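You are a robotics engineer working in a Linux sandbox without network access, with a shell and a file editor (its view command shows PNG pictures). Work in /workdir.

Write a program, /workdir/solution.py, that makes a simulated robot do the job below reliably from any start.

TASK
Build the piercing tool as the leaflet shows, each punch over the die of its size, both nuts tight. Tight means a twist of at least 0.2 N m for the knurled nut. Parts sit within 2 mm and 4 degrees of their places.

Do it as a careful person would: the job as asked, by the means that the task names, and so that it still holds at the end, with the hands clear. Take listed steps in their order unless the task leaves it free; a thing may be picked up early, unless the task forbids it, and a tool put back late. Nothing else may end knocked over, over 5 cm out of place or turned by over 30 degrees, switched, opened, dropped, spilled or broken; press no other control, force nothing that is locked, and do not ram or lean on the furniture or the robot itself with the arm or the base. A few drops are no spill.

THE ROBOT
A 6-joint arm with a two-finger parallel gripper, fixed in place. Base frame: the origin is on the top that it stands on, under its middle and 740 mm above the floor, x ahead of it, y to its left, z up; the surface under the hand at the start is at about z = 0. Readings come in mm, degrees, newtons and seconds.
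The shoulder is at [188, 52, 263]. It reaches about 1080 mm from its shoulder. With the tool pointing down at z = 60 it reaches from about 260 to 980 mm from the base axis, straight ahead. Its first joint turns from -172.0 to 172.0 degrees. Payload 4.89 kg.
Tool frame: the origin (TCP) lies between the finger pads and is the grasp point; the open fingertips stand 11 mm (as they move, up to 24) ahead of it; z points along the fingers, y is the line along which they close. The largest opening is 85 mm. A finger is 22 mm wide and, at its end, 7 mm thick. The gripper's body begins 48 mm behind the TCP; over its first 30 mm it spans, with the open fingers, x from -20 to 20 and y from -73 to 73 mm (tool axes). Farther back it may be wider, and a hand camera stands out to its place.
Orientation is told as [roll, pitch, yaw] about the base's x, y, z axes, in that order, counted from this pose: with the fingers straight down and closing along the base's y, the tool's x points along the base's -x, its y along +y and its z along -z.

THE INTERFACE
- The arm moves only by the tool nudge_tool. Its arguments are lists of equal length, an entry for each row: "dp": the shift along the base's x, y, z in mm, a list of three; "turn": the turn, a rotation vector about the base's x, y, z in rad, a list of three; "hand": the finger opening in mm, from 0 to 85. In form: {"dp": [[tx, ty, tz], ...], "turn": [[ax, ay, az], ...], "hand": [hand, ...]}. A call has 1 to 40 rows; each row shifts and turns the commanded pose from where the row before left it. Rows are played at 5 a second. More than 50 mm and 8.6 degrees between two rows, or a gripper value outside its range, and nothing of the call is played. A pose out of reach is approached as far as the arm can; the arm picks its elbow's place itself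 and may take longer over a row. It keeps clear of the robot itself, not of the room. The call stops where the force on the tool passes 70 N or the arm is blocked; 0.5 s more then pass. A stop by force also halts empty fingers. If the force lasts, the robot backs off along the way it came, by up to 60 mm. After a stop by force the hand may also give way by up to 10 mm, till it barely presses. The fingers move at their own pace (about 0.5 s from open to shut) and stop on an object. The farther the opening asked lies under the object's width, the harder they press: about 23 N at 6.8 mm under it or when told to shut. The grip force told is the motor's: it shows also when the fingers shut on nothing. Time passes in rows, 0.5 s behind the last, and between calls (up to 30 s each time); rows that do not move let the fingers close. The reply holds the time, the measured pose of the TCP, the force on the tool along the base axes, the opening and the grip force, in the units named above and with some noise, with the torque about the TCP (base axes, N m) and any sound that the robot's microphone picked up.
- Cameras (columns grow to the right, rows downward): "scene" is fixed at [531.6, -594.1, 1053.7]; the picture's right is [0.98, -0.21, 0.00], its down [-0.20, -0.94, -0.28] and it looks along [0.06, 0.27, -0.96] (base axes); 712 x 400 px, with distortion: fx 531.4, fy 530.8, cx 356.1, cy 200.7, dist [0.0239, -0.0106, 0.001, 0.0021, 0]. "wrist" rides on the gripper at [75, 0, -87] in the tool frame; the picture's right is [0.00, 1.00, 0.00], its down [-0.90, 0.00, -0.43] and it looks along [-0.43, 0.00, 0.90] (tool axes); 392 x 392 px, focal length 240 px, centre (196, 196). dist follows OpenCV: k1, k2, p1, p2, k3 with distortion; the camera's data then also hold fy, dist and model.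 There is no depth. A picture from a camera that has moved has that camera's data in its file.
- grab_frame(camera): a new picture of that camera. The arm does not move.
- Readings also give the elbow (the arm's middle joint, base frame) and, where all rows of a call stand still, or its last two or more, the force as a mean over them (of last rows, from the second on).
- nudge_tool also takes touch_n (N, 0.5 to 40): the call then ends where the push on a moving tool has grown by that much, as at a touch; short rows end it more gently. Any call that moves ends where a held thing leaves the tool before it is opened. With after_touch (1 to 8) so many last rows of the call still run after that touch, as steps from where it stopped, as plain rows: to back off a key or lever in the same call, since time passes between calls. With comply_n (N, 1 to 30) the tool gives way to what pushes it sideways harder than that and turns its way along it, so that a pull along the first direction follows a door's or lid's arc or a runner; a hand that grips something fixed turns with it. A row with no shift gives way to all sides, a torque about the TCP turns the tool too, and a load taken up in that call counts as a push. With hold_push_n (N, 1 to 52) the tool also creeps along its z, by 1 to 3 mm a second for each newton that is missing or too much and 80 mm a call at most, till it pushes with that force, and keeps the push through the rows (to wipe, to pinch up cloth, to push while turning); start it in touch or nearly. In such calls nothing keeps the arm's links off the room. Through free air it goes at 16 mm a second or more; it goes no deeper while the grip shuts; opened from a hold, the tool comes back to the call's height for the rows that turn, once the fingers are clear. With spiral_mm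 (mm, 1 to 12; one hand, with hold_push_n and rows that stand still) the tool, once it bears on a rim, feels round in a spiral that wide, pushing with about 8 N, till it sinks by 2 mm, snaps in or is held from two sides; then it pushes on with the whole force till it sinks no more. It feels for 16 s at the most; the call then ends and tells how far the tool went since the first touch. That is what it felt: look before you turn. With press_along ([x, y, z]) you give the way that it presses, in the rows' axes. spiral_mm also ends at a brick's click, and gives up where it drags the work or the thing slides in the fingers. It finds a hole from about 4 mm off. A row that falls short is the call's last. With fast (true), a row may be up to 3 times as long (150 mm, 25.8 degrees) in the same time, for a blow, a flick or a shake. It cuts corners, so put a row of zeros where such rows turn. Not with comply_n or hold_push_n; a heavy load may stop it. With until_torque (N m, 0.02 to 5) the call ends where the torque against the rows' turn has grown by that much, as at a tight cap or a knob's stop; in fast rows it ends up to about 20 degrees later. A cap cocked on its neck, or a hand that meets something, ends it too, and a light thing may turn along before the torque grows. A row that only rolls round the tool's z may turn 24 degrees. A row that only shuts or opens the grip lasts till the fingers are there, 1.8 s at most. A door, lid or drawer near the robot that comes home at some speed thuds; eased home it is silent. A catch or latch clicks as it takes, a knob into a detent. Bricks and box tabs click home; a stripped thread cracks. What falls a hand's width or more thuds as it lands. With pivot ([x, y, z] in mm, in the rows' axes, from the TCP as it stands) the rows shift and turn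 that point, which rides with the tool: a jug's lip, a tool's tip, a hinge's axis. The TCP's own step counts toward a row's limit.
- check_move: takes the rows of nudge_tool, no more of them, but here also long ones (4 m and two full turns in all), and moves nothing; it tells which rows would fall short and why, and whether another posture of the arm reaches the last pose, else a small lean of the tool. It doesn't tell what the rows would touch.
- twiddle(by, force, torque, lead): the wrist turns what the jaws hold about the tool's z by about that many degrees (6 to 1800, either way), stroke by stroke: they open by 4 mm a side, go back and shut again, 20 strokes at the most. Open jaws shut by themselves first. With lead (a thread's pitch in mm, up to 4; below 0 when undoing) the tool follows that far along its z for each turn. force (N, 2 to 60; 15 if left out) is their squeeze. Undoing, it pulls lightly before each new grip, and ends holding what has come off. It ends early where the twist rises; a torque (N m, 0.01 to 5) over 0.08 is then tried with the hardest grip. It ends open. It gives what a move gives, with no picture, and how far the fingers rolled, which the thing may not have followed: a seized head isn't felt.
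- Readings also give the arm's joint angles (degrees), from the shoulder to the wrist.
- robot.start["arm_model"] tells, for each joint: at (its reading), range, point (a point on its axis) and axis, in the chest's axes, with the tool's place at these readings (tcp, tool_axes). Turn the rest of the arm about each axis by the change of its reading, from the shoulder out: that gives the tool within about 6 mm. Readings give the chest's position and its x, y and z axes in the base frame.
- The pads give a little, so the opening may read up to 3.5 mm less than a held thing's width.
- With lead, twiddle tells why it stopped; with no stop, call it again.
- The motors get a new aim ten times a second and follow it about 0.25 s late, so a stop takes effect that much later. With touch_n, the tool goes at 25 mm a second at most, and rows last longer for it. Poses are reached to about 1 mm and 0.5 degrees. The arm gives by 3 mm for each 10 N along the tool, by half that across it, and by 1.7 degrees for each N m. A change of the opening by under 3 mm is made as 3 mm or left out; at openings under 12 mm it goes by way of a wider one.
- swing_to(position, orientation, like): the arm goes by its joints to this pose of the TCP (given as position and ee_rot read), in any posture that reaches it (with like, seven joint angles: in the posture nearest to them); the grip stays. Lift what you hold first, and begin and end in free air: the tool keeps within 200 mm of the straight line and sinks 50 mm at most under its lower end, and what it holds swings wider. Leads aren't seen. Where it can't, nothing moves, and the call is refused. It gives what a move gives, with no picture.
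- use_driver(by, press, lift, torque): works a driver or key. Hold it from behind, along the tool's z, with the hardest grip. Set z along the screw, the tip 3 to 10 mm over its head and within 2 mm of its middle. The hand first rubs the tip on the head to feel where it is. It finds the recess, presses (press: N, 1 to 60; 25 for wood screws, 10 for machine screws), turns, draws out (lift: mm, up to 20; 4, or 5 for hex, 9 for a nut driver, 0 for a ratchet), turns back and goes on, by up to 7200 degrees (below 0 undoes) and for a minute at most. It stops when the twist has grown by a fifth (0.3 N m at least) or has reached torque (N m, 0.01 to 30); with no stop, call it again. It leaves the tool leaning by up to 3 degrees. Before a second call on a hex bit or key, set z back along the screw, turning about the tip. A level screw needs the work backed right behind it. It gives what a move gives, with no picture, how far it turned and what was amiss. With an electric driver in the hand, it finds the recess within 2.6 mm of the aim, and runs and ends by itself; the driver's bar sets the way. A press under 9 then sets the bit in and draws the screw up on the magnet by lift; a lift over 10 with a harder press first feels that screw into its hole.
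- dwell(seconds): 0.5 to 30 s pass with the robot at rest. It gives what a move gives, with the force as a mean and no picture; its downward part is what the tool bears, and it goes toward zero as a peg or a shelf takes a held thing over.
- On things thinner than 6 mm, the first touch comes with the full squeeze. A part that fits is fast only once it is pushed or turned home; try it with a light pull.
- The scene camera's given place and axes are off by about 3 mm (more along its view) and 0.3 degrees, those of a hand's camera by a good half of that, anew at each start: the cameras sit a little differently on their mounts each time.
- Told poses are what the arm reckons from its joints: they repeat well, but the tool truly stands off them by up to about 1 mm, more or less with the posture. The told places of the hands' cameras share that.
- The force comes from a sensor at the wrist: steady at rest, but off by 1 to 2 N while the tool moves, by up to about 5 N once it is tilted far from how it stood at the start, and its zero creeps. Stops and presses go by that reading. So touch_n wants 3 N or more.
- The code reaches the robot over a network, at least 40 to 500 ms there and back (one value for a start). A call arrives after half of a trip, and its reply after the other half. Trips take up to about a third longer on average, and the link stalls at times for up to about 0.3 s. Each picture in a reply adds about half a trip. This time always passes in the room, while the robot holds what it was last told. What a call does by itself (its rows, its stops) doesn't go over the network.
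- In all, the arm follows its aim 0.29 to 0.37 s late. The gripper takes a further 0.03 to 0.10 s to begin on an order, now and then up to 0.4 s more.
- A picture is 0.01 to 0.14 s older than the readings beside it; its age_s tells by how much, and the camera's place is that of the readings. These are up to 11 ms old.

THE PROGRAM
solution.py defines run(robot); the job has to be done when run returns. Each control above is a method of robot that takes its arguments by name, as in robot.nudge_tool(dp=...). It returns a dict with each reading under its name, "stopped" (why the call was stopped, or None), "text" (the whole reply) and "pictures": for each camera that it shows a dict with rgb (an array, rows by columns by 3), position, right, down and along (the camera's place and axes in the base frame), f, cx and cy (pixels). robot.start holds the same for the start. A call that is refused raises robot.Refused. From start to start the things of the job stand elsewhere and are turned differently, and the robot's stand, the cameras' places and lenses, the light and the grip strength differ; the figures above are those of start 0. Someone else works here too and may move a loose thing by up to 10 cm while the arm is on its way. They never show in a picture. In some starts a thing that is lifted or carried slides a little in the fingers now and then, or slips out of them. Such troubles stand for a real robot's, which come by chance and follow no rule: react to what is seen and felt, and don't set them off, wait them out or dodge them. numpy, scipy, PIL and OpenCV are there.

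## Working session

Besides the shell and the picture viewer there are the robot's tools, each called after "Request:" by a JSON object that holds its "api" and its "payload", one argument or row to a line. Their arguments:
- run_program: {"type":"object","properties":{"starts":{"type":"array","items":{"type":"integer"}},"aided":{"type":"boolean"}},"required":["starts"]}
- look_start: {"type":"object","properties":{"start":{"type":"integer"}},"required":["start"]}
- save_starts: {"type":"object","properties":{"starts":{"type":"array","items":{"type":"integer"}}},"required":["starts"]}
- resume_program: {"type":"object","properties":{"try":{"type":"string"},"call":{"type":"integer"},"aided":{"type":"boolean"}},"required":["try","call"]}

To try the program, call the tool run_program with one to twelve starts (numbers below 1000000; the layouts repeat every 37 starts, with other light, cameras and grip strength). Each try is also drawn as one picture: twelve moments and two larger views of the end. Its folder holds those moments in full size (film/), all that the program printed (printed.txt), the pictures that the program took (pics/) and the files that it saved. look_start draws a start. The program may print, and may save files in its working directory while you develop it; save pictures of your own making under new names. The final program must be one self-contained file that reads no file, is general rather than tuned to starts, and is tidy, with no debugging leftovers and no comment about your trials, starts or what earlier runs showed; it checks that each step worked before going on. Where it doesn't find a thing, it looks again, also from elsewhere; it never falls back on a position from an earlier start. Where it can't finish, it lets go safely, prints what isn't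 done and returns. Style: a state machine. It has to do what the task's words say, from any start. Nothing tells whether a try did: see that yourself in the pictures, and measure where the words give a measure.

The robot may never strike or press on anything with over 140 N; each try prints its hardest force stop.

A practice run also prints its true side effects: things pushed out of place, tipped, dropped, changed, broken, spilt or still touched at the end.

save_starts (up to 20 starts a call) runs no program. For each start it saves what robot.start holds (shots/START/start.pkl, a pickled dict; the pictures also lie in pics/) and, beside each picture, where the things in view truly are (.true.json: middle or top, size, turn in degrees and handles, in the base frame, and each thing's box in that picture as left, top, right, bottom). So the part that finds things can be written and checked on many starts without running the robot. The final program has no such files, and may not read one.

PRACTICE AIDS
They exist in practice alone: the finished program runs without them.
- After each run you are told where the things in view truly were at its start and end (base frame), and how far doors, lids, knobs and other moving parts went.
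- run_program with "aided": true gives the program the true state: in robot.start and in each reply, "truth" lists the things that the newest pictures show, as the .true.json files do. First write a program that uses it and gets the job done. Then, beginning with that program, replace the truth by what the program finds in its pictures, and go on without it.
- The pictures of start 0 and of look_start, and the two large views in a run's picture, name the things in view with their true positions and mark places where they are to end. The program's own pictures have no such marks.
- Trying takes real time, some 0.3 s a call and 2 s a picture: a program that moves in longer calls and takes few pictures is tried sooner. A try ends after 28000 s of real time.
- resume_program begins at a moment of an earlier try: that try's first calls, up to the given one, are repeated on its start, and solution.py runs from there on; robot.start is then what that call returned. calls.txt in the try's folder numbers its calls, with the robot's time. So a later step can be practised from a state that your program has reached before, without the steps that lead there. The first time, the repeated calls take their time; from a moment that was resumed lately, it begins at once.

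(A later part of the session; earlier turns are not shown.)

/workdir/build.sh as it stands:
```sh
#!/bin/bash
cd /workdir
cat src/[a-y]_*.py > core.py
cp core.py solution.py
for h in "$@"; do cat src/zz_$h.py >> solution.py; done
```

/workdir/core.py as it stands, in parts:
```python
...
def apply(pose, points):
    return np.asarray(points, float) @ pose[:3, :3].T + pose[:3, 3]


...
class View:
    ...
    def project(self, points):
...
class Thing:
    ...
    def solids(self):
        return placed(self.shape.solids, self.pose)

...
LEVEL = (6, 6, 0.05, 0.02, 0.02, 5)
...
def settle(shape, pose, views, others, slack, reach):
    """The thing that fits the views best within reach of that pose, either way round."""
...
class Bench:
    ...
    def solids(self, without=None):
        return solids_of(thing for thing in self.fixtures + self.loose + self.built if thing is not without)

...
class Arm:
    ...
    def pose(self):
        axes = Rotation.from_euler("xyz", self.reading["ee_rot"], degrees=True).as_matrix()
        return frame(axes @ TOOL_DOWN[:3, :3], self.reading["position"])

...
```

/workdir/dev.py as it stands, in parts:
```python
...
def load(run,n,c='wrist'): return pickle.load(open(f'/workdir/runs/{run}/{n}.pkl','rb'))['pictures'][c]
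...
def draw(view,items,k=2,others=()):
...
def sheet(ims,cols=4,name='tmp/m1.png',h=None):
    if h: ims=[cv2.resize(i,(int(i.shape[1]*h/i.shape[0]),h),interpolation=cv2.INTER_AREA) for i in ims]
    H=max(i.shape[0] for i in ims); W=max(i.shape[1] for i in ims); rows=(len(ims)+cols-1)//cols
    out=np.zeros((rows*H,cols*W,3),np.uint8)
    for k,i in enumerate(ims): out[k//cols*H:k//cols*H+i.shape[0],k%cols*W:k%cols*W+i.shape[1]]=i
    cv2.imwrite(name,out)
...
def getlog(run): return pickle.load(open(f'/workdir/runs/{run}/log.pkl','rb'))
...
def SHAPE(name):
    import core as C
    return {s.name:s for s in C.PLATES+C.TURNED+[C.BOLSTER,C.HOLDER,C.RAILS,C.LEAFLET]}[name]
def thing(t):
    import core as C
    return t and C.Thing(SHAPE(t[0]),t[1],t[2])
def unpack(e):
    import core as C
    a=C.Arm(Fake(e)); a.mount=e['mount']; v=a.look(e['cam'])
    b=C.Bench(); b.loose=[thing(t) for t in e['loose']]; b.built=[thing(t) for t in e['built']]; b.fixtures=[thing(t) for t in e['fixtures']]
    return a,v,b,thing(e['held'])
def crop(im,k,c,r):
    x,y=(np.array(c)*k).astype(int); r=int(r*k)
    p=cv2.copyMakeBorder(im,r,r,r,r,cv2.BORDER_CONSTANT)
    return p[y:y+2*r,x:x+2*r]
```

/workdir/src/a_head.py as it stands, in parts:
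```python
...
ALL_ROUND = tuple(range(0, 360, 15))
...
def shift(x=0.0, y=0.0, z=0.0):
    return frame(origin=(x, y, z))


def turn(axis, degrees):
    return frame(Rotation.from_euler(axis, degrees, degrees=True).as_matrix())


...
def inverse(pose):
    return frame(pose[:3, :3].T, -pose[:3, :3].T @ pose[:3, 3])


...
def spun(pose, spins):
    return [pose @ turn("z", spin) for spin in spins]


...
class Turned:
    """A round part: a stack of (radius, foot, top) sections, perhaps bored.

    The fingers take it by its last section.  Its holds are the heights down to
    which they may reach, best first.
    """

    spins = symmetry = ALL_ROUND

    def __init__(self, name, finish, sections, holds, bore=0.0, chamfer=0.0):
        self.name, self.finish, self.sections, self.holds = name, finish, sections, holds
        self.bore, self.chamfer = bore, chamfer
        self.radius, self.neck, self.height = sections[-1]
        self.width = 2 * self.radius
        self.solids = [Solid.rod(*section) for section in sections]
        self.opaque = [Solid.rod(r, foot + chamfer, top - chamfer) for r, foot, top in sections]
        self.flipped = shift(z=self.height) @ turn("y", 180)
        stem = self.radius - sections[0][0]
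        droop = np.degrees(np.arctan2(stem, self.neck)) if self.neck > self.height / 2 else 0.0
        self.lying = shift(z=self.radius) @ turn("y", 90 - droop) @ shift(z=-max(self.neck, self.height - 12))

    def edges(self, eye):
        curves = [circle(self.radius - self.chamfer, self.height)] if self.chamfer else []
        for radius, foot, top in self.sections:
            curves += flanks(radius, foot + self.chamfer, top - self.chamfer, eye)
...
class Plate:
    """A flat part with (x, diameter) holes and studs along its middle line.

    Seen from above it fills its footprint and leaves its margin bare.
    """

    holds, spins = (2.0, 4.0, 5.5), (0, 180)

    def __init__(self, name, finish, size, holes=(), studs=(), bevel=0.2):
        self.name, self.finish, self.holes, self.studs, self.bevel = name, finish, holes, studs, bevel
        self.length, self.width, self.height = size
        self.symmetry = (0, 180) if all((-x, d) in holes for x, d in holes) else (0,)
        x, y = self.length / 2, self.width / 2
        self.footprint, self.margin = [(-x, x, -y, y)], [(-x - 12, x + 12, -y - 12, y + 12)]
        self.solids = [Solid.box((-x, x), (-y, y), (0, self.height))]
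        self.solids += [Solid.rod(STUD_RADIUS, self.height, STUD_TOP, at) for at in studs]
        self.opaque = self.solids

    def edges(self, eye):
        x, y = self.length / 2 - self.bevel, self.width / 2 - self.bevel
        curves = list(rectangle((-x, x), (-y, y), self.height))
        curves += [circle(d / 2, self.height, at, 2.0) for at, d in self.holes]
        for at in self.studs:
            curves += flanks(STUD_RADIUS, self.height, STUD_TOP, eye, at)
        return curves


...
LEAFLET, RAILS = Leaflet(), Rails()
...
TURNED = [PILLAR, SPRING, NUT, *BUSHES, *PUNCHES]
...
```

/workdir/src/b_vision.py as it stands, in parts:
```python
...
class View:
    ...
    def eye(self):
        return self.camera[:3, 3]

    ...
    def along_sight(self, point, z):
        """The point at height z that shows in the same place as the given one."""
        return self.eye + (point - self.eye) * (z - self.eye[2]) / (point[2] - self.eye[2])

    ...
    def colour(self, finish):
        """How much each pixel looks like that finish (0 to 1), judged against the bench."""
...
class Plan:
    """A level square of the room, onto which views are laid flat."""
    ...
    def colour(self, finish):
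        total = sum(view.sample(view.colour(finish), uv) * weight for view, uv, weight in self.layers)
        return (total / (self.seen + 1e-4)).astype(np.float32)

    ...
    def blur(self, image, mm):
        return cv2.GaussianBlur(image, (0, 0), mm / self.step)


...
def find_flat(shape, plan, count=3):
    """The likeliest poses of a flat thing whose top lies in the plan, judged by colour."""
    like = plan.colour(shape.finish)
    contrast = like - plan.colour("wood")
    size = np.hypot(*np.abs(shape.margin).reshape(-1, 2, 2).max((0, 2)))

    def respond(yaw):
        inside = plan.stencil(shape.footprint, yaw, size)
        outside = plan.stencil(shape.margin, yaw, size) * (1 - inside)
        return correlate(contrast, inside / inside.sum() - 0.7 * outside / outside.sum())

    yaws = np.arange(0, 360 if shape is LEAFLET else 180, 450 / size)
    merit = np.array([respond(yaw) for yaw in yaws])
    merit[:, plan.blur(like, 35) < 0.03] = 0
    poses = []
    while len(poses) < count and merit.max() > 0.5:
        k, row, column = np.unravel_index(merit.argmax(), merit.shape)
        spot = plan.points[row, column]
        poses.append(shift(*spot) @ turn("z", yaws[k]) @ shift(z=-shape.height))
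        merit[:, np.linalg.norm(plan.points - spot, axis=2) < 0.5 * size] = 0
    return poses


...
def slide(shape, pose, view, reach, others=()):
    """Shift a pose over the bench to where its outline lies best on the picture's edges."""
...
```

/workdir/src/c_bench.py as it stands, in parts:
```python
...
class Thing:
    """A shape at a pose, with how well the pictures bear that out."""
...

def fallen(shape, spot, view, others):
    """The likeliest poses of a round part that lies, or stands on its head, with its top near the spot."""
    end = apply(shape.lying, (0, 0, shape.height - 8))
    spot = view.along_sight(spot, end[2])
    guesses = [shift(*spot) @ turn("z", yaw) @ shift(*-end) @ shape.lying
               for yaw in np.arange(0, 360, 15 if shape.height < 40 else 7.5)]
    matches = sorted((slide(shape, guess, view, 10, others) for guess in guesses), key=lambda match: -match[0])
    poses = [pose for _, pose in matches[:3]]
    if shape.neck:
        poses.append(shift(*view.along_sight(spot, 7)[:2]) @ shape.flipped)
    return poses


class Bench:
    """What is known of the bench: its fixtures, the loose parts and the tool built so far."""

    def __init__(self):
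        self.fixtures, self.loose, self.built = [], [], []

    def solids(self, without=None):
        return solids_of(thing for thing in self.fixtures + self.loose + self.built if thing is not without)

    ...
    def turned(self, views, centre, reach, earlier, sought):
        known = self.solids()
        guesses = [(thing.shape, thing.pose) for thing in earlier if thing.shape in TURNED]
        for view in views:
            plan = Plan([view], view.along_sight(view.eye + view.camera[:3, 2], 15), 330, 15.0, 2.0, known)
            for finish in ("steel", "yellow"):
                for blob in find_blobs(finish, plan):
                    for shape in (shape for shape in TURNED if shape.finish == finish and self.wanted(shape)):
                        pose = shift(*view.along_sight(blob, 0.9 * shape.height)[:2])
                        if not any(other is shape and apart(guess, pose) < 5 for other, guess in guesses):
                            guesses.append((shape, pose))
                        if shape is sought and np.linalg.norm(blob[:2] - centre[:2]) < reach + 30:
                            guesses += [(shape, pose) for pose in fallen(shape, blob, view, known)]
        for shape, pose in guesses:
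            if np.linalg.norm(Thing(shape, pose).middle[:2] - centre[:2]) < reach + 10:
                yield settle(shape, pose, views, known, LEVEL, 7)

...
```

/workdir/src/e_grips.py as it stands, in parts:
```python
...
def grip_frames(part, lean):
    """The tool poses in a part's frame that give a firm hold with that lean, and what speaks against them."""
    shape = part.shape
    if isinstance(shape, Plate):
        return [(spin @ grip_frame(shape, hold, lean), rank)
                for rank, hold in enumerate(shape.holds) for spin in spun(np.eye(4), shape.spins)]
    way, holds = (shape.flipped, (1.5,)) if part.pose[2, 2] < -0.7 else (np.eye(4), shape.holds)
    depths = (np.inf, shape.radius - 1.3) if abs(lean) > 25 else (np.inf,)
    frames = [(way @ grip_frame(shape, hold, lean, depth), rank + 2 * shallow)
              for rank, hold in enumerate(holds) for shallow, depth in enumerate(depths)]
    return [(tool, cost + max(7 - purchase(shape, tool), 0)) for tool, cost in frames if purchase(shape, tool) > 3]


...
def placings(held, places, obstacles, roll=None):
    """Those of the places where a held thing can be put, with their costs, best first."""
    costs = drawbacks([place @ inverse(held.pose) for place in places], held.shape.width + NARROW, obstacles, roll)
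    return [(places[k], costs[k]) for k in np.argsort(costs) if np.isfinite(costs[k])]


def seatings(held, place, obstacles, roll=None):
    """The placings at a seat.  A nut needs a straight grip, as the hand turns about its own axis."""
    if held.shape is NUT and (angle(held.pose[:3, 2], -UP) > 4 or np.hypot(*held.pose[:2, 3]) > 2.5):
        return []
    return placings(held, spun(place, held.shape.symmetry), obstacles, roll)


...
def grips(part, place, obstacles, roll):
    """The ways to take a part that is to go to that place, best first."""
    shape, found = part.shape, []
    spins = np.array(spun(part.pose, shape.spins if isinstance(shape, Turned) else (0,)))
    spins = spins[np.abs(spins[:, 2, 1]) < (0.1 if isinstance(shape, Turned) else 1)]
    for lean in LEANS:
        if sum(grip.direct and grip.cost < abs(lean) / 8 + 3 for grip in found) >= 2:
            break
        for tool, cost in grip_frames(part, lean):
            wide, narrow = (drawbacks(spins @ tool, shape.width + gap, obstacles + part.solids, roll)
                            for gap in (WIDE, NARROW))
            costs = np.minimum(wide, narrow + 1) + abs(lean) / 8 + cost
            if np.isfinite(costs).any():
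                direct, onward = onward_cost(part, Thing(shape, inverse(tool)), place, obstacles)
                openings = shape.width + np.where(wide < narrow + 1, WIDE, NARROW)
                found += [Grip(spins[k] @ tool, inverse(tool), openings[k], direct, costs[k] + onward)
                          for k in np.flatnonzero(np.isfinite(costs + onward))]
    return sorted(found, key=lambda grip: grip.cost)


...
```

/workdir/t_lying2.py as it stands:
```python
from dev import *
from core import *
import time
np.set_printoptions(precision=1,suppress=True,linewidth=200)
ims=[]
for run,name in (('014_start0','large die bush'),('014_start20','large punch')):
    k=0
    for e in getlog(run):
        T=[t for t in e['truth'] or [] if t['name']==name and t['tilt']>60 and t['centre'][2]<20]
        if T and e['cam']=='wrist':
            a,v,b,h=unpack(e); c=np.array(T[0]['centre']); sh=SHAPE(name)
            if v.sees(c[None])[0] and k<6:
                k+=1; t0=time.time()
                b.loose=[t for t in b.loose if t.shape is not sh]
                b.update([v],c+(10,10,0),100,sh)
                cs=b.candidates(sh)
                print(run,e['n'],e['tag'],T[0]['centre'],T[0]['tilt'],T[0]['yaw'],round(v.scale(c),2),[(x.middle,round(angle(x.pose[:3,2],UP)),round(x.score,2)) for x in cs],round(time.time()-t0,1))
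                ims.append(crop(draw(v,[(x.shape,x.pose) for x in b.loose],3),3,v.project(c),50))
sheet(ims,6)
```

View /workdir/tmp/m1.png

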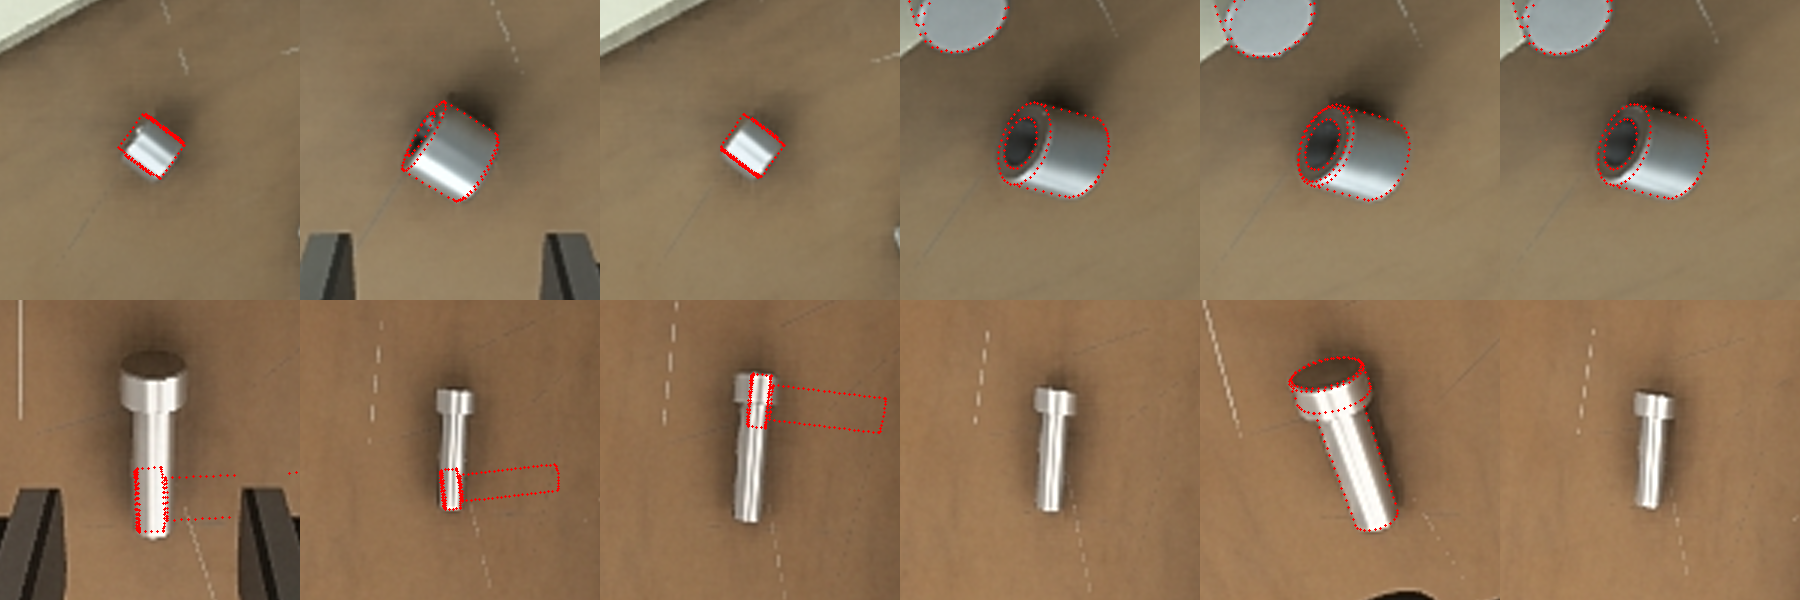

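```bash
cd /workdir && python3 - <<'EOF'
from dev import *
from collections import Counter
c=Counter(); n=Counter()
for run in ('014_start0','014_start9','014_start20','012_start5'):
    for e in getlog(run):
        n[len(e['truth'] or [])]+=1
        for t in e['truth'] or []: c[t['name']]+=1
print(c,n)
print(json.load(open('shots/0/pics/000_wrist.true.json')))
EOF
ls runs/014_start0; cat runs/014_start0/printed.txt | tail -20; cat runs/014_start20/trace.txt | cut -c1-220 | sed -n 1,130p
```

```text
Counter({'guide pillar': 384, 'die spring': 384, 'knurled nut': 384, 'small die bush': 192, 'medium die bush': 192, 'large die bush': 192, 'die plate': 192, 'stripper plate': 192, 'punch plate': 192, 'small punch': 192, 'medium punch': 192, 'large punch': 192, 'backing plate': 192}) Counter({16: 192})
{'time_s': 0.0, 'things': [{'name': 'guide pillar', 'centre': [750.0, -240.0, 48.0], 'size': [16.0, 16.0, 87.0], 'yaw': 0.0, 'tilt': 0, 'foot_top_z': [4.0, 91.0], 'box': [272, 310, 290, 344]}, {'name': 'guide pillar', 'centre': [795.0, -240.0, 48.0], 'size': [16.0, 16.0, 87.0], 'yaw': 0.0, 'tilt': 0, 'foot_top_z': [4.0, 91.0], 'box': [270, 324, 286, 358]}, {'name': 'small die bush', 'centre': [926.0, -433.0, 9.0], 'size': [14.0, 14.0, 17.0], 'yaw': -23.0, 'tilt': 0, 'foot_top_z': [0.0, 17.0], 'box': [186, 349, 191, 359]}, {'name': 'medium die bush', 'centre': [771.0, -297.0, 9.0], 'size': [17.0, 17.0, 17.0], 'yaw': -175.0, 'tilt': 0, 'foot_top_z': [0.0, 17.0], 'box': [243, 306, 252, 318]}, {'name': 'large die bush', 'centre': [906.0, -186.0, 9.0], 'size': [20.0, 20.0, 17.0], 'yaw': -30.0, 'tilt': 0, 'foot_top_z': [0.0, 17.0], 'box': [283, 344, 292, 355]}, {'name': 'die plate', 'centre': [270.0, -298.0, 15.0], 'size': [180.0, 46.0, 9.0], 'yaw': 0.0, 'tilt': 0, 'foot_top_z': [10.0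, 19.0], 'box': [257, 0, 310, 127]}, {'name': 'stripper plate', 'centre': [272.0, -445.0, 15.0], 'size': [180.0, 46.0, 10.0], 'yaw': 3.0, 'tilt': 0, 'foot_top_z': [10.0, 20.0], 'box': [149, 0, 194, 129]}, {'name': 'die spring', 'centre': [701.0, -448.0, 15.0], 'size': [27.0, 26.0, 30.0], 'yaw': 85.0, 'tilt': 0, 'foot_top_z': [0.0, 30.0], 'box': [173, 282, 187, 301]}, {'name': 'die spring', 'centre': [606.0, -140.0, 15.0], 'size': [27.0, 26.0, 30.0], 'yaw': -159.0, 'tilt': 0, 'foot_top_z': [0.0, 30.0], 'box': [326, 247, 348, 266]}, {'name': 'punch plate', 'centre': [270.0, -224.0, 29.0], 'size': [180.0, 46.0, 38.0], 'yaw': 0.0, 'tilt': 0, 'foot_top_z': [10.0, 48.0], 'box': [306, 0, 370, 127]}, {'name': 'small punch', 'centre': [885.0, -240.0, 31.0], 'size': [12.0, 12.0, 53.0], 'yaw': 0.0, 'tilt': 0, 'foot_top_z': [4.0, 57.0], 'box': [267, 351, 274, 366]}, {'name': 'medium punch', 'centre': [660.0, -498.0, 27.0], 'size': [15.0, 15.0, 53.0], 'yaw': -105.0, 'tilt': 0, 'foot_top_z': [0.0, 53.0], 'box': [148, 270, 158, 294]}, {'name': 'large punch', 'centre': [816.0, -395.0, 27.0], 'size': [18.0, 18.0, 53.0], 'yaw': -152.0, 'tilt': 0, 'foot_top_z': [0.0, 53.0], 'box': [200, 320, 209, 346]}, {'name': 'backing plate', 'centre': [503.0, -465.0, 5.0], 'size': [122.0, 40.0, 10.0], 'yaw': -121.0, 'tilt': 0, 'foot_top_z': [0.0, 10.0], 'box': [132, 181, 202, 231]}, {'name': 'knurled nut', 'centre': [677.0, -232.0, 9.0], 'size': [25.0, 25.0, 18.0], 'yaw': 14.0, 'tilt': 0, 'foot_top_z': [0.0, 18.0], 'box': [276, 276, 288, 289]}, {'name': 'knurled nut', 'centre': [724.0, -301.0, 9.0], 'size': [25.0, 25.0, 18.0], 'yaw': -60.0, 'tilt': 0, 'foot_top_z': [0.0, 18.0], 'box': [242, 292, 254, 305]}]}
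calls.txt
film
film.png
log.pkl
pics
printed.txt
solution.py
trace.txt
pick: stopped in row 1: the held thing left the tool; the commanded pose is now the measured one
sight: the large die bush is not as it was
pick: stopped in row 3: the force on the tool changed by as much as was asked; the commanded pose now lies on the row's line, as far along as the tool got
pick: the fingers missed the large die bush
pick: the fingers missed the large die bush
recover: the arm fell short
pick: stopped in row 3: the force on the tool changed by as much as was asked; the commanded pose now lies on the row's line, as far along as the tool got
pick: stopped in row 3: the force on the tool changed by as much as was asked; the commanded pose now lies on the row's line, as far along as the tool got
pick: the fingers missed the large die bush
recover: the arm fell short
Not done: large die bush, die plate, stripper plate, die spring, die spring, punch plate, small punch, medium punch, large punch, backing plate, knurled nut, knurled nut, tightening the nuts
  find_bolster #0-5 
  find_leaflet #5-8 [(array([ 538.9, -142. ]), 0.68)]
  calibrate #8-23 (array([ 549.4, -329.5,    0.1]), array([1.7, 0.5, 1.5]))
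      check would fall short: row 15, 17, 18 (row 15: the arm would meet the robot's body; short by 7.0 mm and 3.0 degrees; no clear posture reaches the last pose from here
  survey #23-69 (3, 16, '0.88 0.87 0.82 0.82 0.64 0.58 0.49 0.76 0.71 0.70 0.69 0.67 0.65 0.64 0.64 0.61')
== 1 guide pillar #69 t=88.4
  sight #71-72 [ 794.  -240.3    4. ] 0.68 err [-1.  -0.3 -0.5] tilt 0.0/0 lean 0 cost 0.0
      #73 nudge {'touch_n': 6} pos [794.3, -240.4, 88.4] F [0.3, -0.2, 0.3] o 30.0 g 0.0  |  
  aim #75-78 held 0.75 d [ 0.2  0.3 -0.2] 0.1 err [-0.8 -0.1 -0.6] tilt 0.2/0 | host 0.92 [ 549.2 -329.6    0. ]
      #80 nudge {'touch_n': 8} pos [478.1, -329.6, 88.5] F [-0.1, 0.5, 0.7] o 15.5 g 43.5  | stopped in row 1: the force on the tool changed by as much as was asked; the commanded pose now lies on the ro 
  insert #78-80 short -0.0
  check #83-84 0.73 d [ 0.3  0.9 -0.1] err [-0.6  0.9 -0.6] tilt 0.5/0
== 2 guide pillar #84 t=124.8
  sight #86-87 [ 749.3 -240.1    4. ] 0.73 err [-0.7 -0.1 -0.5] tilt 0.0/0 lean 0 cost 0.0
      #88 nudge {'touch_n': 6} pos [749.2, -240.5, 88.7] F [0.0, 0.5, 0.5] o 30.0 g 0.0  |  
  aim #90-93 held 0.74 d [-0.6  0.4 -0.1] 0.2 err [-0.6  0.3  0.3] tilt 0.7/1 | host 0.57 [ 549.4 -330.     0. ]
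      #95 nudge {'touch_n': 8} pos [621.7, -329.6, 89.0] F [-1.1, 0.2, 0.7] o 16.0 g 43.4  | stopped in row 1: the force on the tool changed by as much as was asked; the commanded pose now lies on the ro 
  insert #93-95 short 0.3
  check #98-99 0.70 d [ 0.3  0.1 -0.6] err [-0.7  0.  -1. ] tilt 0.5/0
== 3 small die bush #99 t=149.2
  sight #101-102 [ 585.9 -229.7   -0. ] 0.60 err [-0.1  0.3 -0.5] tilt 0.0/0 lean 0 cost 1.9
      #103 nudge {'touch_n': 6} pos [586.3, -229.5, 34.4] F [-0.1, -0.6, 0.6] o 28.0 g 0.0  |  
  aim #105-108 held 0.52 d [-1.4  0.2  0.5] 1.8 err [-1.3  0.6 -1. ] tilt 1.7/1 | host 0.80 [ 549.4 -329.7   -0. ]
      #110 nudge {'touch_n': 8} pos [525.9, -329.4, 55.1] F [-1.4, 0.1, 1.1] o 14.0 g 44.0  | stopped in row 1: the force on the tool changed by as much as was asked; the commanded pose now lies on the ro 
      #111 nudge {'hold_push_n': 10, 'spiral_mm': 3, 'press_along': [-0.0, -0.0, -1.0]} pos [525.7, -329.6, 48.4] F [-0.5, 0.7, 1.4] o 14.0 g 43.7  | stopped in row 2: it sank and bears again, or is held from two sides; 
         stopped in row 2: it sank and bears again, or is held from two sides; the commanded pose is now the measured one
      #112 nudge {'touch_n': 10} pos [525.7, -329.7, 48.3] F [-2.1, 2.3, 8.4] o 14.0 g 43.6  |  
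  insert #108-112 short -0.7
  check #115-116 0.82 d [ 0.4 -0.5 -0.6] err [-0.9  0.1 -1.1] tilt 0.1/0
== 4 medium die bush #116 t=178.0
  sight #118-119 [ 716.3 -406.5   -0. ] 0.70 err [-0.7 -0.5 -0.5] tilt 0.0/0 lean 0 cost 1.8
      #120 nudge {'touch_n': 6} pos [716.7, -406.3, 34.0] F [0.0, 0.8, 0.5] o 31.2 g 0.1  |  
  aim #122-125 held 0.61 d [-1.4  0.4  0.7] 1.8 err [-1.8  0.3 -0.9] tilt 1.5/0 | host 0.80 [ 549.4 -329.7   -0. ]
      #127 nudge {'touch_n': 8} pos [547.3, -329.4, 54.7] F [-0.8, 0.0, 1.1] o 16.8 g 44.0  | stopped in row 1: the force on the tool changed by as much as was asked; the commanded pose now lies on the ro 
      #128 nudge {'hold_push_n': 10, 'spiral_mm': 3, 'press_along': [-0.0, -0.0, -1.0]} pos [547.3, -329.3, 47.7] F [-0.3, 0.3, 1.7] o 16.8 g 44.1  | stopped in row 2: it sank and bears again, or is held from two sides; 
         stopped in row 2: it sank and bears again, or is held from two sides; the commanded pose is now the measured one
      #129 nudge {'touch_n': 10} pos [547.4, -329.4, 47.6] F [-1.4, 1.5, 8.0] o 16.8 g 43.5  |  
  insert #125-129 short -1.4
  check #132-133 0.83 d [ 0.7 -0.2 -1.1] err [-0.9  0.2 -1.7] tilt 0.2/0
== 5 large die bush #133 t=208.6
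  sight #135-136 [ 727.4 -325.    -0. ] 0.72 err [-0.6  0.  -0.5] tilt 0.0/0 lean 0 cost 1.7
      #137 nudge {'touch_n': 6} pos [727.0, -325.4, 34.2] F [-0.3, 0.0, 0.6] o 34.4 g 0.0  |  
  aim #139-142 held 0.61 d [-1.7  0.3  0.4] 2.2 err [-2.   0.5 -0.8] tilt 2.3/0 | host 0.53 [ 549.1 -329.8   -0. ]
      #144 nudge {'touch_n': 8} pos [572.6, -329.9, 48.5] F [-0.6, 0.2, 1.3] o 19.6 g 42.7  | stopped in row 1: the force on the tool changed by as much as was asked; the commanded pose now lies on the ro 
  insert #142-144 short -0.3
  check #147-148 0.85 d [ 0.3 -0.2 -0.7] err [-0.5 -0.1 -1.2] tilt 0.2/0
== 6 die plate #148 t=234.3
  sight #150-151 [ 269.6 -297.3    9.4] 0.78 err [-0.4  0.6 -1.1] tilt 1.1/0 lean 1 cost 1.7
      #152 nudge {'touch_n': 6} pos [270.4, -297.8, 33.1] F [-0.1, 0.1, 1.1] o 60.3 g 0.1  |  
  aim #154-157 held 0.61 d [-0.2  0.3 -0.7] 0.1 err [-0.7  0.7 -1.1] tilt 0.2/1 | host 0.00 [ 549.1 -329.8   -0. ]
      #159 nudge {'touch_n': 8} pos [550.3, -329.8, 44.4] F [-1.6, 0.4, 3.2] o 46.1 g 44.2  | stopped in row 2: the force on the tool changed by as much as was asked; the commanded pose now lies on the ro 
  insert #157-159 short -0.2
  check #162-163 0.83 d [0.2 0.4 0.2] err [-0.6  0.5 -0.3] tilt 0.4/0
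== 7 stripper plate #163 t=263.9
  sight #165-166 [ 268.5 -442.2    9.5] 0.83 err [-0.4  0.8 -0.5] tilt 0.3/0 lean 0 cost 0.4
      #167 nudge {'touch_n': 6} pos [268.9, -442.7, 33.9] F [-0.5, -0.3, 0.9] o 60.3 g 0.0  |  
  aim #169-172 held 0.68 d [-0.1  0.6 -0.6] 0.1 err [-0.6 -0.5 -0.3] tilt 0.1/0 | host 0.00 [ 549.1 -329.8   -0. ]
      #174 nudge {'touch_n': 8} pos [549.7, -329.1, 55.0] F [-0.2, -0.1, -4.5] o 46.1 g 44.3  | stopped in row 2: the force on the tool changed by as much as was asked; the commanded pose now lies on the ro 
  insert #172-174 short 0.2
  check #177-178 0.86 d [ 0.6  0.2 -0.3] err [-0.2  0.4 -0.3] tilt 0.2/0
== 8 die spring #178 t=291.8
  sight #180-181 [ 532.4 -206.2   -0. ] 0.66 err [-0.6  0.8 -0.5] tilt 0.0/0 lean 0 cost 0.1
      #182 nudge {'touch_n': 6} pos [532.0, -206.6, 29.3] F [-0.2, -0.1, 0.2] o 40.5 g 0.0  |  
  aim #184-187 held 0.59 d [-3.   0.6  1.7] 5.1 err [-2.  -0.4 -2.4] tilt 5.4/1 | host 0.58 [ 549.7 -329.5   -0. ]
      #189 nudge {'touch_n': 8} pos [476.8, -328.3, 70.5] F [-0.8, -0.6, 1.3] o 26.7 g 43.6  | stopped in row 2: the force on the tool changed by as much as was asked; the commanded pose now lies on the ro 
  insert #187-189 short -1.6
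  check #192-193 0.43 d [ 0.3  0.7 -0.1] err [-1.  -0.  -0.6] tilt 0.6/0
== 9 die spring #193 t=316.9
  sight #195-196 [ 927.8 -387.    -0. ] 0.46 err [-1.2  0.  -0.5] tilt 0.0/0 lean 10 cost 3.3
      #197 nudge {'touch_n': 6} pos [926.1, -386.0, 32.8] F [-0.1, 0.0, 0.0] o 40.5 g 0.0  |  
  aim #199-202 held 0.45 d [-3.8  0.4  2.3] 5.2 err [ 1.1 -1.5 -2.1] tilt 5.4/0 | host 0.54 [ 549.5 -329.3    0. ]
      #204 nudge {'touch_n': 8} pos [619.7, -327.7, 125.0] F [-0.3, 0.4, 1.0] o 27.2 g 43.6  | stopped in row 1: the force on the tool changed by as much as was asked; the commanded pose now lies on the ro 
      #205 nudge {'hold_push_n': 10, 'spiral_mm': 3, 'press_along': [-0.0, -0.0, -1.0]} pos [621.7, -328.5, 74.0] F [0.3, 0.0, 1.1] o 27.2 g 43.5  | stopped in row 2: it sank and bears again, or is held from two sides; t
         stopped in row 2: it sank and bears again, or is held from two sides; the commanded pose is now the measured one
      #206 nudge {'touch_n': 10} pos [623.2, -329.4, 74.2] F [-1.5, 0.9, 5.2] o 27.2 g 44.0  |  
  insert #202-206 short -1.8
  check #209-210 0.25 d [ 0.6 -0.4 -0.5] err [ 2.3 -1.5 -1. ] tilt 1.1/0
== 10 punch plate #210 t=355.5
  sight #212-213 [ 400.9 -233.4    3.1] 0.78 err [ 0.1  0.5 -2.9] tilt 3.6/4 lean 4 cost 0.4
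      #214 nudge {'touch_n': 6} pos [401.5, -232.8, 26.6] F [-0.3, 0.2, 0.4] o 60.1 g 0.0  |  
  aim #216-219 held 0.69 d [ 0.3  0.5 -0.5] 0.9 err [-1.7 -0.2 -2.3] tilt 0.9/0 | host 0.00 [ 549.5 -329.3    0. ]
      #221 nudge {'touch_n': 8} pos [550.2, -329.5, 92.0] F [-0.9, 0.6, 0.4] o 46.1 g 43.7  |  
  insert #219-221 short -1.9
  check #224-225 0.69 d [ 1.  -0.1 -0.8] err [-0.7  0.4 -1.1] tilt 0.7/0
== 11 small punch #225 t=387.2
  sight #227-228 [ 885.  -240.6    4. ] 0.69 err [ 0.  -0.6 -0.5] tilt 0.0/0 lean 0 cost 2.2
      #229 nudge {'touch_n': 6} pos [884.5, -240.9, 74.6] F [0.1, 0.0, 0.3] o 26.5 g 0.0  |  
  aim #231-234 held 0.59 d [-1.2 -0.2 -0.3] 1.0 err [-0.8  0.9  0.5] tilt 1.1/1 | host 0.73 [ 549.9 -329.6   70.7]
      #236 nudge {'touch_n': 8} pos [526.0, -329.7, 106.6] F [0.1, 0.7, 1.2] o 12.0 g 43.5  | stopped in row 2: the force on the tool changed by as much as was asked; the commanded pose now lies on the ro 
  insert #234-236 short 0.6
  check #239-240 0.74 d [-0.1 -0.3  0.3] err [-0.9 -0.  -0.7] tilt 0.1/0
== 12 medium punch #240 t=414.3
  sight #242-243 [ 732.3 -478.1   -0. ] 0.68 err [-0.7 -0.1 -0.5] tilt 0.0/0 lean 0 cost 2.1
      #244 nudge {'touch_n': 6} pos [732.2, -478.8, 71.6] F [0.3, 0.3, 0.5] o 28.4 g 0.2  |  
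  aim #246-249 held 0.61 d [-1.1 -0.  -0.1] 1.0 err [-0.8 -0.2  0.1] tilt 1.1/0 | host 0.46 [ 550.5 -330.2   70.7]
      #251 nudge {'touch_n': 8} pos [548.3, -329.5, 106.7] F [0.3, -0.1, 2.0] o 14.8 g 43.8  | stopped in row 2: the force on the tool changed by as much as was asked; the commanded pose now lies on the ro 
  insert #249-251 short 0.5
  check #254-255 0.73 d [-0.3  0.   0.2] err [-1.  -0.2 -0.8] tilt 0.2/0
== 13 large punch #255 t=439.6
  sight #257-258 [ 856.9 -501.2   -0. ] 0.70 err [-0.1 -0.2 -0.5] tilt 0.0/0 lean 10 cost 3.5
      #259 nudge {'touch_n': 6} pos [854.7, -501.0, 72.3] F [0.2, -0.2, -0.1] o 32.3 g 0.1  |  
  aim #261-264 held 0.46 d [-1.  -0.4 -0.4] 0.8 err [-0.5  0.5  0.3] tilt 0.6/2 | host 0.06 [ 551.  -330.7   70.7]
      #266 nudge {'touch_n': 8} pos [599.0, -330.7, 141.3] F [2.0, -0.7, 1.3] o 18.1 g 43.2  | stopped in row 2: the force on the tool changed by as much as was asked; the commanded pose now lies on the ro 
      #267 nudge {'hold_push_n': 10, 'spiral_mm': 3, 'press_along': [-0.0, -0.0, -1.0]} pos [607.3, -324.6, 111.5] F [2.1, 0.1, 8.9] o 18.1 g 44.2  |  
         chest axes: [[1.0, 0.0, 0.0002], [0.0, 1.0, -0.0001], [-0.0002, 0.0001, 1.0]]
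      #268 nudge {'touch_n': 10} pos [607.3, -324.4, 111.2] F [3.1, -0.1, 1.5] o 18.1 g 43.6  | stopped in row 1: the force on the tool changed by as much as was asked; the commanded pose now lies on the ro 
  !! insert #264-268 t=484.9: the large punch does not go home
  recover #268-270 
  aim #270-273 held 0.21 d [-0.3  0.3  0.7] 0.4 err [-25.6   0.5 -23.7] tilt 0.3/83 | host 0.00 [ 551.  -330.7   70.7]
  !! insert #273-313 t=550.0: the arm fell short
  recover #313-315 
  aim #315-315 held 0.21 d [0. 0. 0.] 0.0 err [288.5  16.9 -33.5] tilt 8.5/83 | host 0.00 [ 551.  -330.7   70.7]
      #319 nudge {'touch_n': 3} pos [752.4, -358.6, 69.1] F [0.7, -0.5, -0.7] o 18.1 g 43.6  |  
  !! stage #315-319 t=561.9: the spot is not bare
  recover #319-321 
  aim #321-321 
      #325 nudge {'touch_n': 3} pos [752.7, -359.4, 69.4] F [0.8, -0.7, -1.1] o 18.1 g 43.2  |  
  stage #321-328 
  !! sight #330-331 t=580.0: the large punch is not as it was
  recover #331-333 
  search #333-342 
  !! sight #344-345 t=598.5: the large punch is not as it was
  recover #345-347 
  search #347-353 
  !! sight #355-356 t=613.5: the large punch is not as it was
  recover #356-358 
  search #358-361 
  !! sight #363-364 t=625.1: the large punch is not as it was
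  recover #364-366 
  search #366-372 
```

```bash
cd /workdir && python3 - <<'EOF'
import re
p='src/a_head.py'; s=open(p).read()
s=s.replace('''        self.flipped = shift(z=self.height) @ turn("y", 180)
        stem = self.radius - sections[0][0]
        droop = np.degrees(np.arctan2(stem, self.neck)) if self.neck > self.height / 2 else 0.0
        self.lying = shift(z=self.radius) @ turn("y", 90 - droop) @ shift(z=-max(self.neck, self.height - 12))
''','''        self.flipped = shift(z=self.height) @ turn("y", 180)
        self.twins = spun(np.eye(4), ALL_ROUND) + ([] if self.neck else spun(self.flipped, ALL_ROUND))
        half, stem = self.height / 2, self.radius - sections[0][0]
        droop = np.degrees(np.arctan2(stem, self.neck)) if self.neck > half else 0.0
        self.lying = shift(self.neck - half, 0, self.radius) @ turn("y", 90 - droop) @ shift(z=-self.neck)
        self.footprint = [(foot - half, top - half, -r, r) for r, foot, top in sections]
        self.margin = [(-half - 7, half + 7, -self.radius - 7, self.radius + 7)]
''')
s=s.replace('''    The fingers take it by its last section.  Its holds are the heights down to
    which they may reach, best first.
    """

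    spins = symmetry = ALL_ROUND

''','''    The fingers take it by its last section.  Its holds are the heights down to
    which they may reach, best first.  Its twins are the turns that leave it
    unchanged; its footprint and margin are those that it has when lying.
    """

''')
s=s.replace('''    holds, spins = (2.0, 4.0, 5.5), (0, 180)
''','''    holds = (2.0, 4.0, 5.5)
''')
s=s.replace('''        self.symmetry = (0, 180) if all((-x, d) in holes for x, d in holes) else (0,)
''','''        self.twins = spun(np.eye(4), (0, 180) if all((-x, d) in holes for x, d in holes) else (0,))
''')
open(p,'w').write(s)

p='src/b_vision.py'; s=open(p).read()
s=s.replace('''    """The likeliest poses of a flat thing whose top lies in the plan, judged by colour."""''','''    """The likeliest poses of a thing that lies flat on the bench, judged by its colour in the plan."""''')
s=s.replace('''    yaws = np.arange(0, 360 if shape is LEAFLET else 180, 450 / size)
    merit = np.array([respond(yaw) for yaw in yaws])
    merit[:, plan.blur(like, 35) < 0.03] = 0
''','''    yaws = np.arange(0, 180 if isinstance(shape, (Plate, Rails)) else 360, min(450 / size, 15))
    merit = np.array([respond(yaw) for yaw in yaws])
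    merit[:, plan.blur(like, min(size / 2, 35)) < 0.03] = 0
    rest = shift(z=-shape.radius) @ shape.lying if isinstance(shape, Turned) else shift(z=-shape.height)
''')
s=s.replace('''        poses.append(shift(*spot) @ turn("z", yaws[k]) @ shift(z=-shape.height))
        merit[:, np.linalg.norm(plan.points - spot, axis=2) < 0.5 * size] = 0
''','''        poses.append(shift(*spot) @ turn("z", yaws[k]) @ rest)
        merit[:, np.linalg.norm(plan.points - spot, axis=2) < 0.5 * size] = 0
''')
open(p,'w').write(s)

p='src/c_bench.py'; s=open(p).read()
a=s.index('def fallen('); b=s.index('class Bench:')
s=s[:a]+'''def fallen(shape, view, centre, reach, others):
    """The likeliest poses of a round part that has fallen over within reach of the centre."""
    poses = []
    for guess in find_flat(shape, Plan([view], centre, reach + 50, shape.radius, 1.5, others), 4):
        middle = shift(*Thing(shape, guess).middle)
        yaws = range(0, 360, 15) if shape.height < 40 else (-6, 0, 6, 174, 180, 186)
        matches = [slide(shape, middle @ turn("z", yaw) @ inverse(middle) @ guess, view, 6, others) for yaw in yaws]
        poses += [pose for _, pose in sorted(matches, key=lambda match: -match[0])[:2]]
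    return poses


'''+s[b:]
s=s.replace('''                        if shape is sought and np.linalg.norm(blob[:2] - centre[:2]) < reach + 30:
                            guesses += [(shape, pose) for pose in fallen(shape, blob, view, known)]
''','''                        if shape is sought and shape.neck:
                            guesses.append((shape, shift(*view.along_sight(blob, 7)[:2]) @ shape.flipped))
            if sought in TURNED:
                guesses += [(sought, pose) for pose in fallen(sought, view, centre, reach, known)]
''')
open(p,'w').write(s)

p='src/e_grips.py'; s=open(p).read()
s=s.replace("for spin in spun(np.eye(4), shape.spins)]","for spin in spun(np.eye(4), (0, 180))]")
s=s.replace("return placings(held, spun(place, held.shape.symmetry), obstacles, roll)","return placings(held, [place @ twin for twin in held.shape.twins], obstacles, roll)")
s=s.replace('''    spins = np.array(spun(part.pose, shape.spins if isinstance(shape, Turned) else (0,)))
    spins = spins[np.abs(spins[:, 2, 1]) < (0.1 if isinstance(shape, Turned) else 1)]
''','''    spins = part.pose[None]
    if isinstance(shape, Turned):
        spins = part.pose @ np.array(shape.twins)
        spins = spins[(np.abs(spins[:, 2, 1]) < 0.14) & ((spins[:, 2, 2] > -0.7) | (shape.neck > 0))]
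''')
open(p,'w').write(s)
EOF
./build.sh && python3 t_lying2.py
```

```text
014_start0 143 search [896.0, -163.0, 10.0] 90 25.0 0.85 [(array([ 947.5, -231.9,   10. ]), 90, 0.56), (array([ 895.5, -164.9,   10. ]), 90, 0.55)] 0.5
014_start0 146 sight [896.0, -163.0, 10.0] 90 25.0 1.33 [(array([ 896.8, -163.3,   10. ]), 90, 0.43)] 0.4
014_start0 151 search [896.0, -163.0, 10.0] 90 25.0 0.81 [(array([ 894.4, -163.6,   10. ]), 90, 0.59)] 0.5
014_start0 154 sight [896.0, -163.0, 10.0] 90 25.0 1.24 [(array([ 895.9, -163.5,   10. ]), 90, 0.58)] 0.5
014_start0 160 sight [896.0, -163.0, 10.0] 90 25.0 1.24 [(array([ 896.2, -162.9,   10. ]), 90, 0.58)] 0.6
014_start0 168 sight [896.0, -163.0, 10.0] 90 25.0 1.24 [(array([ 896.2, -163.2,   10. ]), 90, 0.58)] 0.6
014_start20 331 sight [770.0, -359.0, 8.0] 86 -96.0 1.2 [(array([ 769.4, -357.9,    7.8]), 86, 0.49)] 0.4
014_start20 336 search [770.0, -359.0, 8.0] 86 -96.0 0.73 [] 0.3
014_start20 339 search [770.0, -359.0, 8.0] 86 -96.0 0.74 [] 0.3
014_start20 342 search [770.0, -359.0, 8.0] 86 -96.0 0.7 [] 0.3
014_start20 345 sight [770.0, -359.0, 8.0] 86 -96.0 0.97 [(array([ 769.4, -358.5,    7.8]), 86, 0.62)] 0.3
014_start20 350 search [770.0, -359.0, 8.0] 86 -96.0 0.65 [] 0.3
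```

```bash
cd /workdir && cat > t_l3.py <<'EOF'
from dev import *
from core import *
np.set_printoptions(precision=1,suppress=True,linewidth=200)
ims=[]
for run,name,ns in (('014_start0','large die bush',(143,146)),('014_start20','large punch',(331,336,339,350))):
    for e in getlog(run):
        if e['n'] in ns:
            T=[t for t in e['truth'] if t['name']==name]
            a,v,b,h=unpack(e); c=np.array(T[0]['centre']); sh=SHAPE(name)
            b.loose=[t for t in b.loose if t.shape is not sh]
            G=sorted([settle(sh,p,[v],b.solids(),LEVEL,7) for p in fallen(sh,v,c,100,b.solids())],key=lambda t:-t.score)
            print(e['n'],[(g.middle,round(g.score,2)) for g in G[:4]])
            ims.append(crop(draw(v,[(sh,G[0].pose)],6),6,v.project(G[0].middle),40))
sheet(ims,3)
EOF
python3 t_l3.py
```

```text
143 [(array([ 947.5, -231.8,   10. ]), 0.56), (array([ 895.4, -164.7,   10. ]), 0.55), (array([ 947.5, -246.6,   10. ]), 0.48), (array([ 947.8, -232.1,   10. ]), 0.31)]
146 [(array([ 896.7, -163.3,   10. ]), 0.42), (array([ 896.3, -163. ,   10. ]), 0.29)]
331 [(array([ 769.4, -357.9,    7.8]), 0.49), (array([ 769.3, -359.5,    7.8]), 0.43), (array([ 762.4, -358.1,    7.8]), 0.29), (array([ 762.3, -359.9,    7.8]), 0.29)]
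336 [(array([ 769.6, -358.8,    7.8]), 0.41), (array([ 761.6, -359.1,    7.8]), 0.37), (array([ 761.9, -358. ,    7.8]), 0.37), (array([ 769.6, -359. ,    7.8]), 0.33)]
339 [(array([ 770. , -360.1,    7.8]), 0.36), (array([ 769.4, -356. ,    7.8]), 0.31), (array([ 761.6, -360.4,    7.8]), 0.3), (array([ 761.6, -359.6,    7.8]), 0.28)]
350 [(array([ 761.5, -356. ,    7.8]), 0.4), (array([ 770.6, -361.4,    7.8]), 0.37), (array([ 761.4, -361.1,    7.8]), 0.35), (array([ 770.6, -360.3,    7.8]), 0.34)]
```

View /workdir/tmp/m1.png

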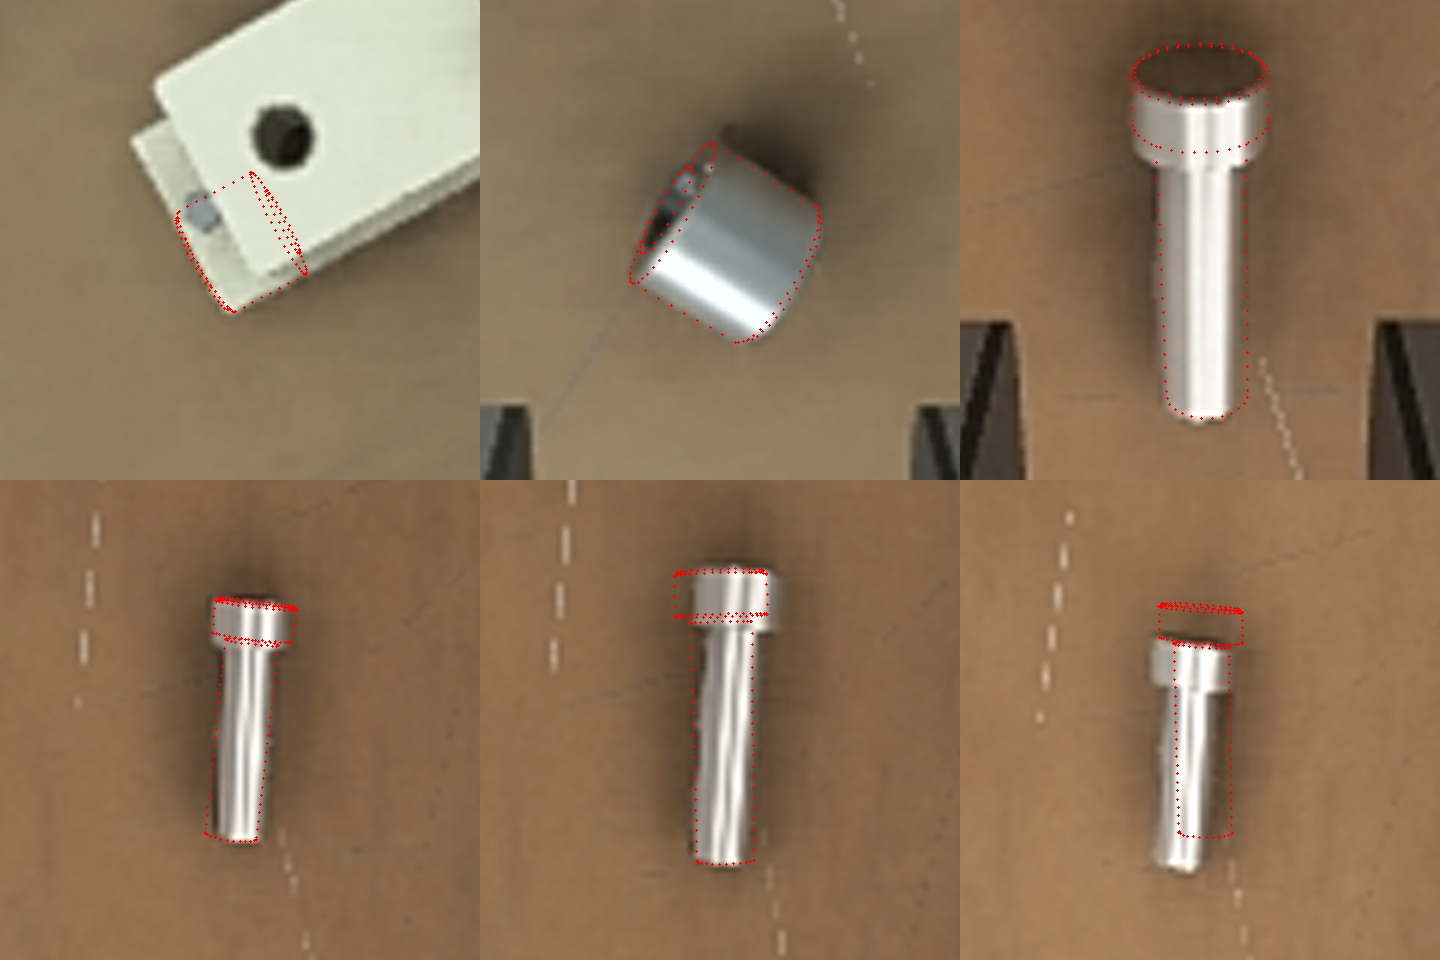

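```bash
cd /workdir && cat > t_l4.py <<'EOF'
from dev import *
from core import *
np.set_printoptions(precision=1,suppress=True,linewidth=200)
ims=[]
L={e['n']:e for e in getlog('014_start20')}
for n in (225,240,255):
    e=L[n]; a,v,b,h=unpack(e)
    c=apply(b.built[0].pose,(0,0,80))
    ims.append(crop(draw(v,[],5),5,v.project(c),48))
for n,name in ((228,'small punch'),(243,'medium punch'),(258,'large punch')):
    e=L[n]; a,v,b,h=unpack(e); p=thing(e['part'])
    g=settle(p.shape,p.pose,[v],(),LEVEL,4)
    ims.append(crop(draw(v,[(p.shape,g.pose)],5),5,v.project(g.middle),48))
sheet(ims,3)
EOF
python3 t_l4.py
```

```text
(no output)
```

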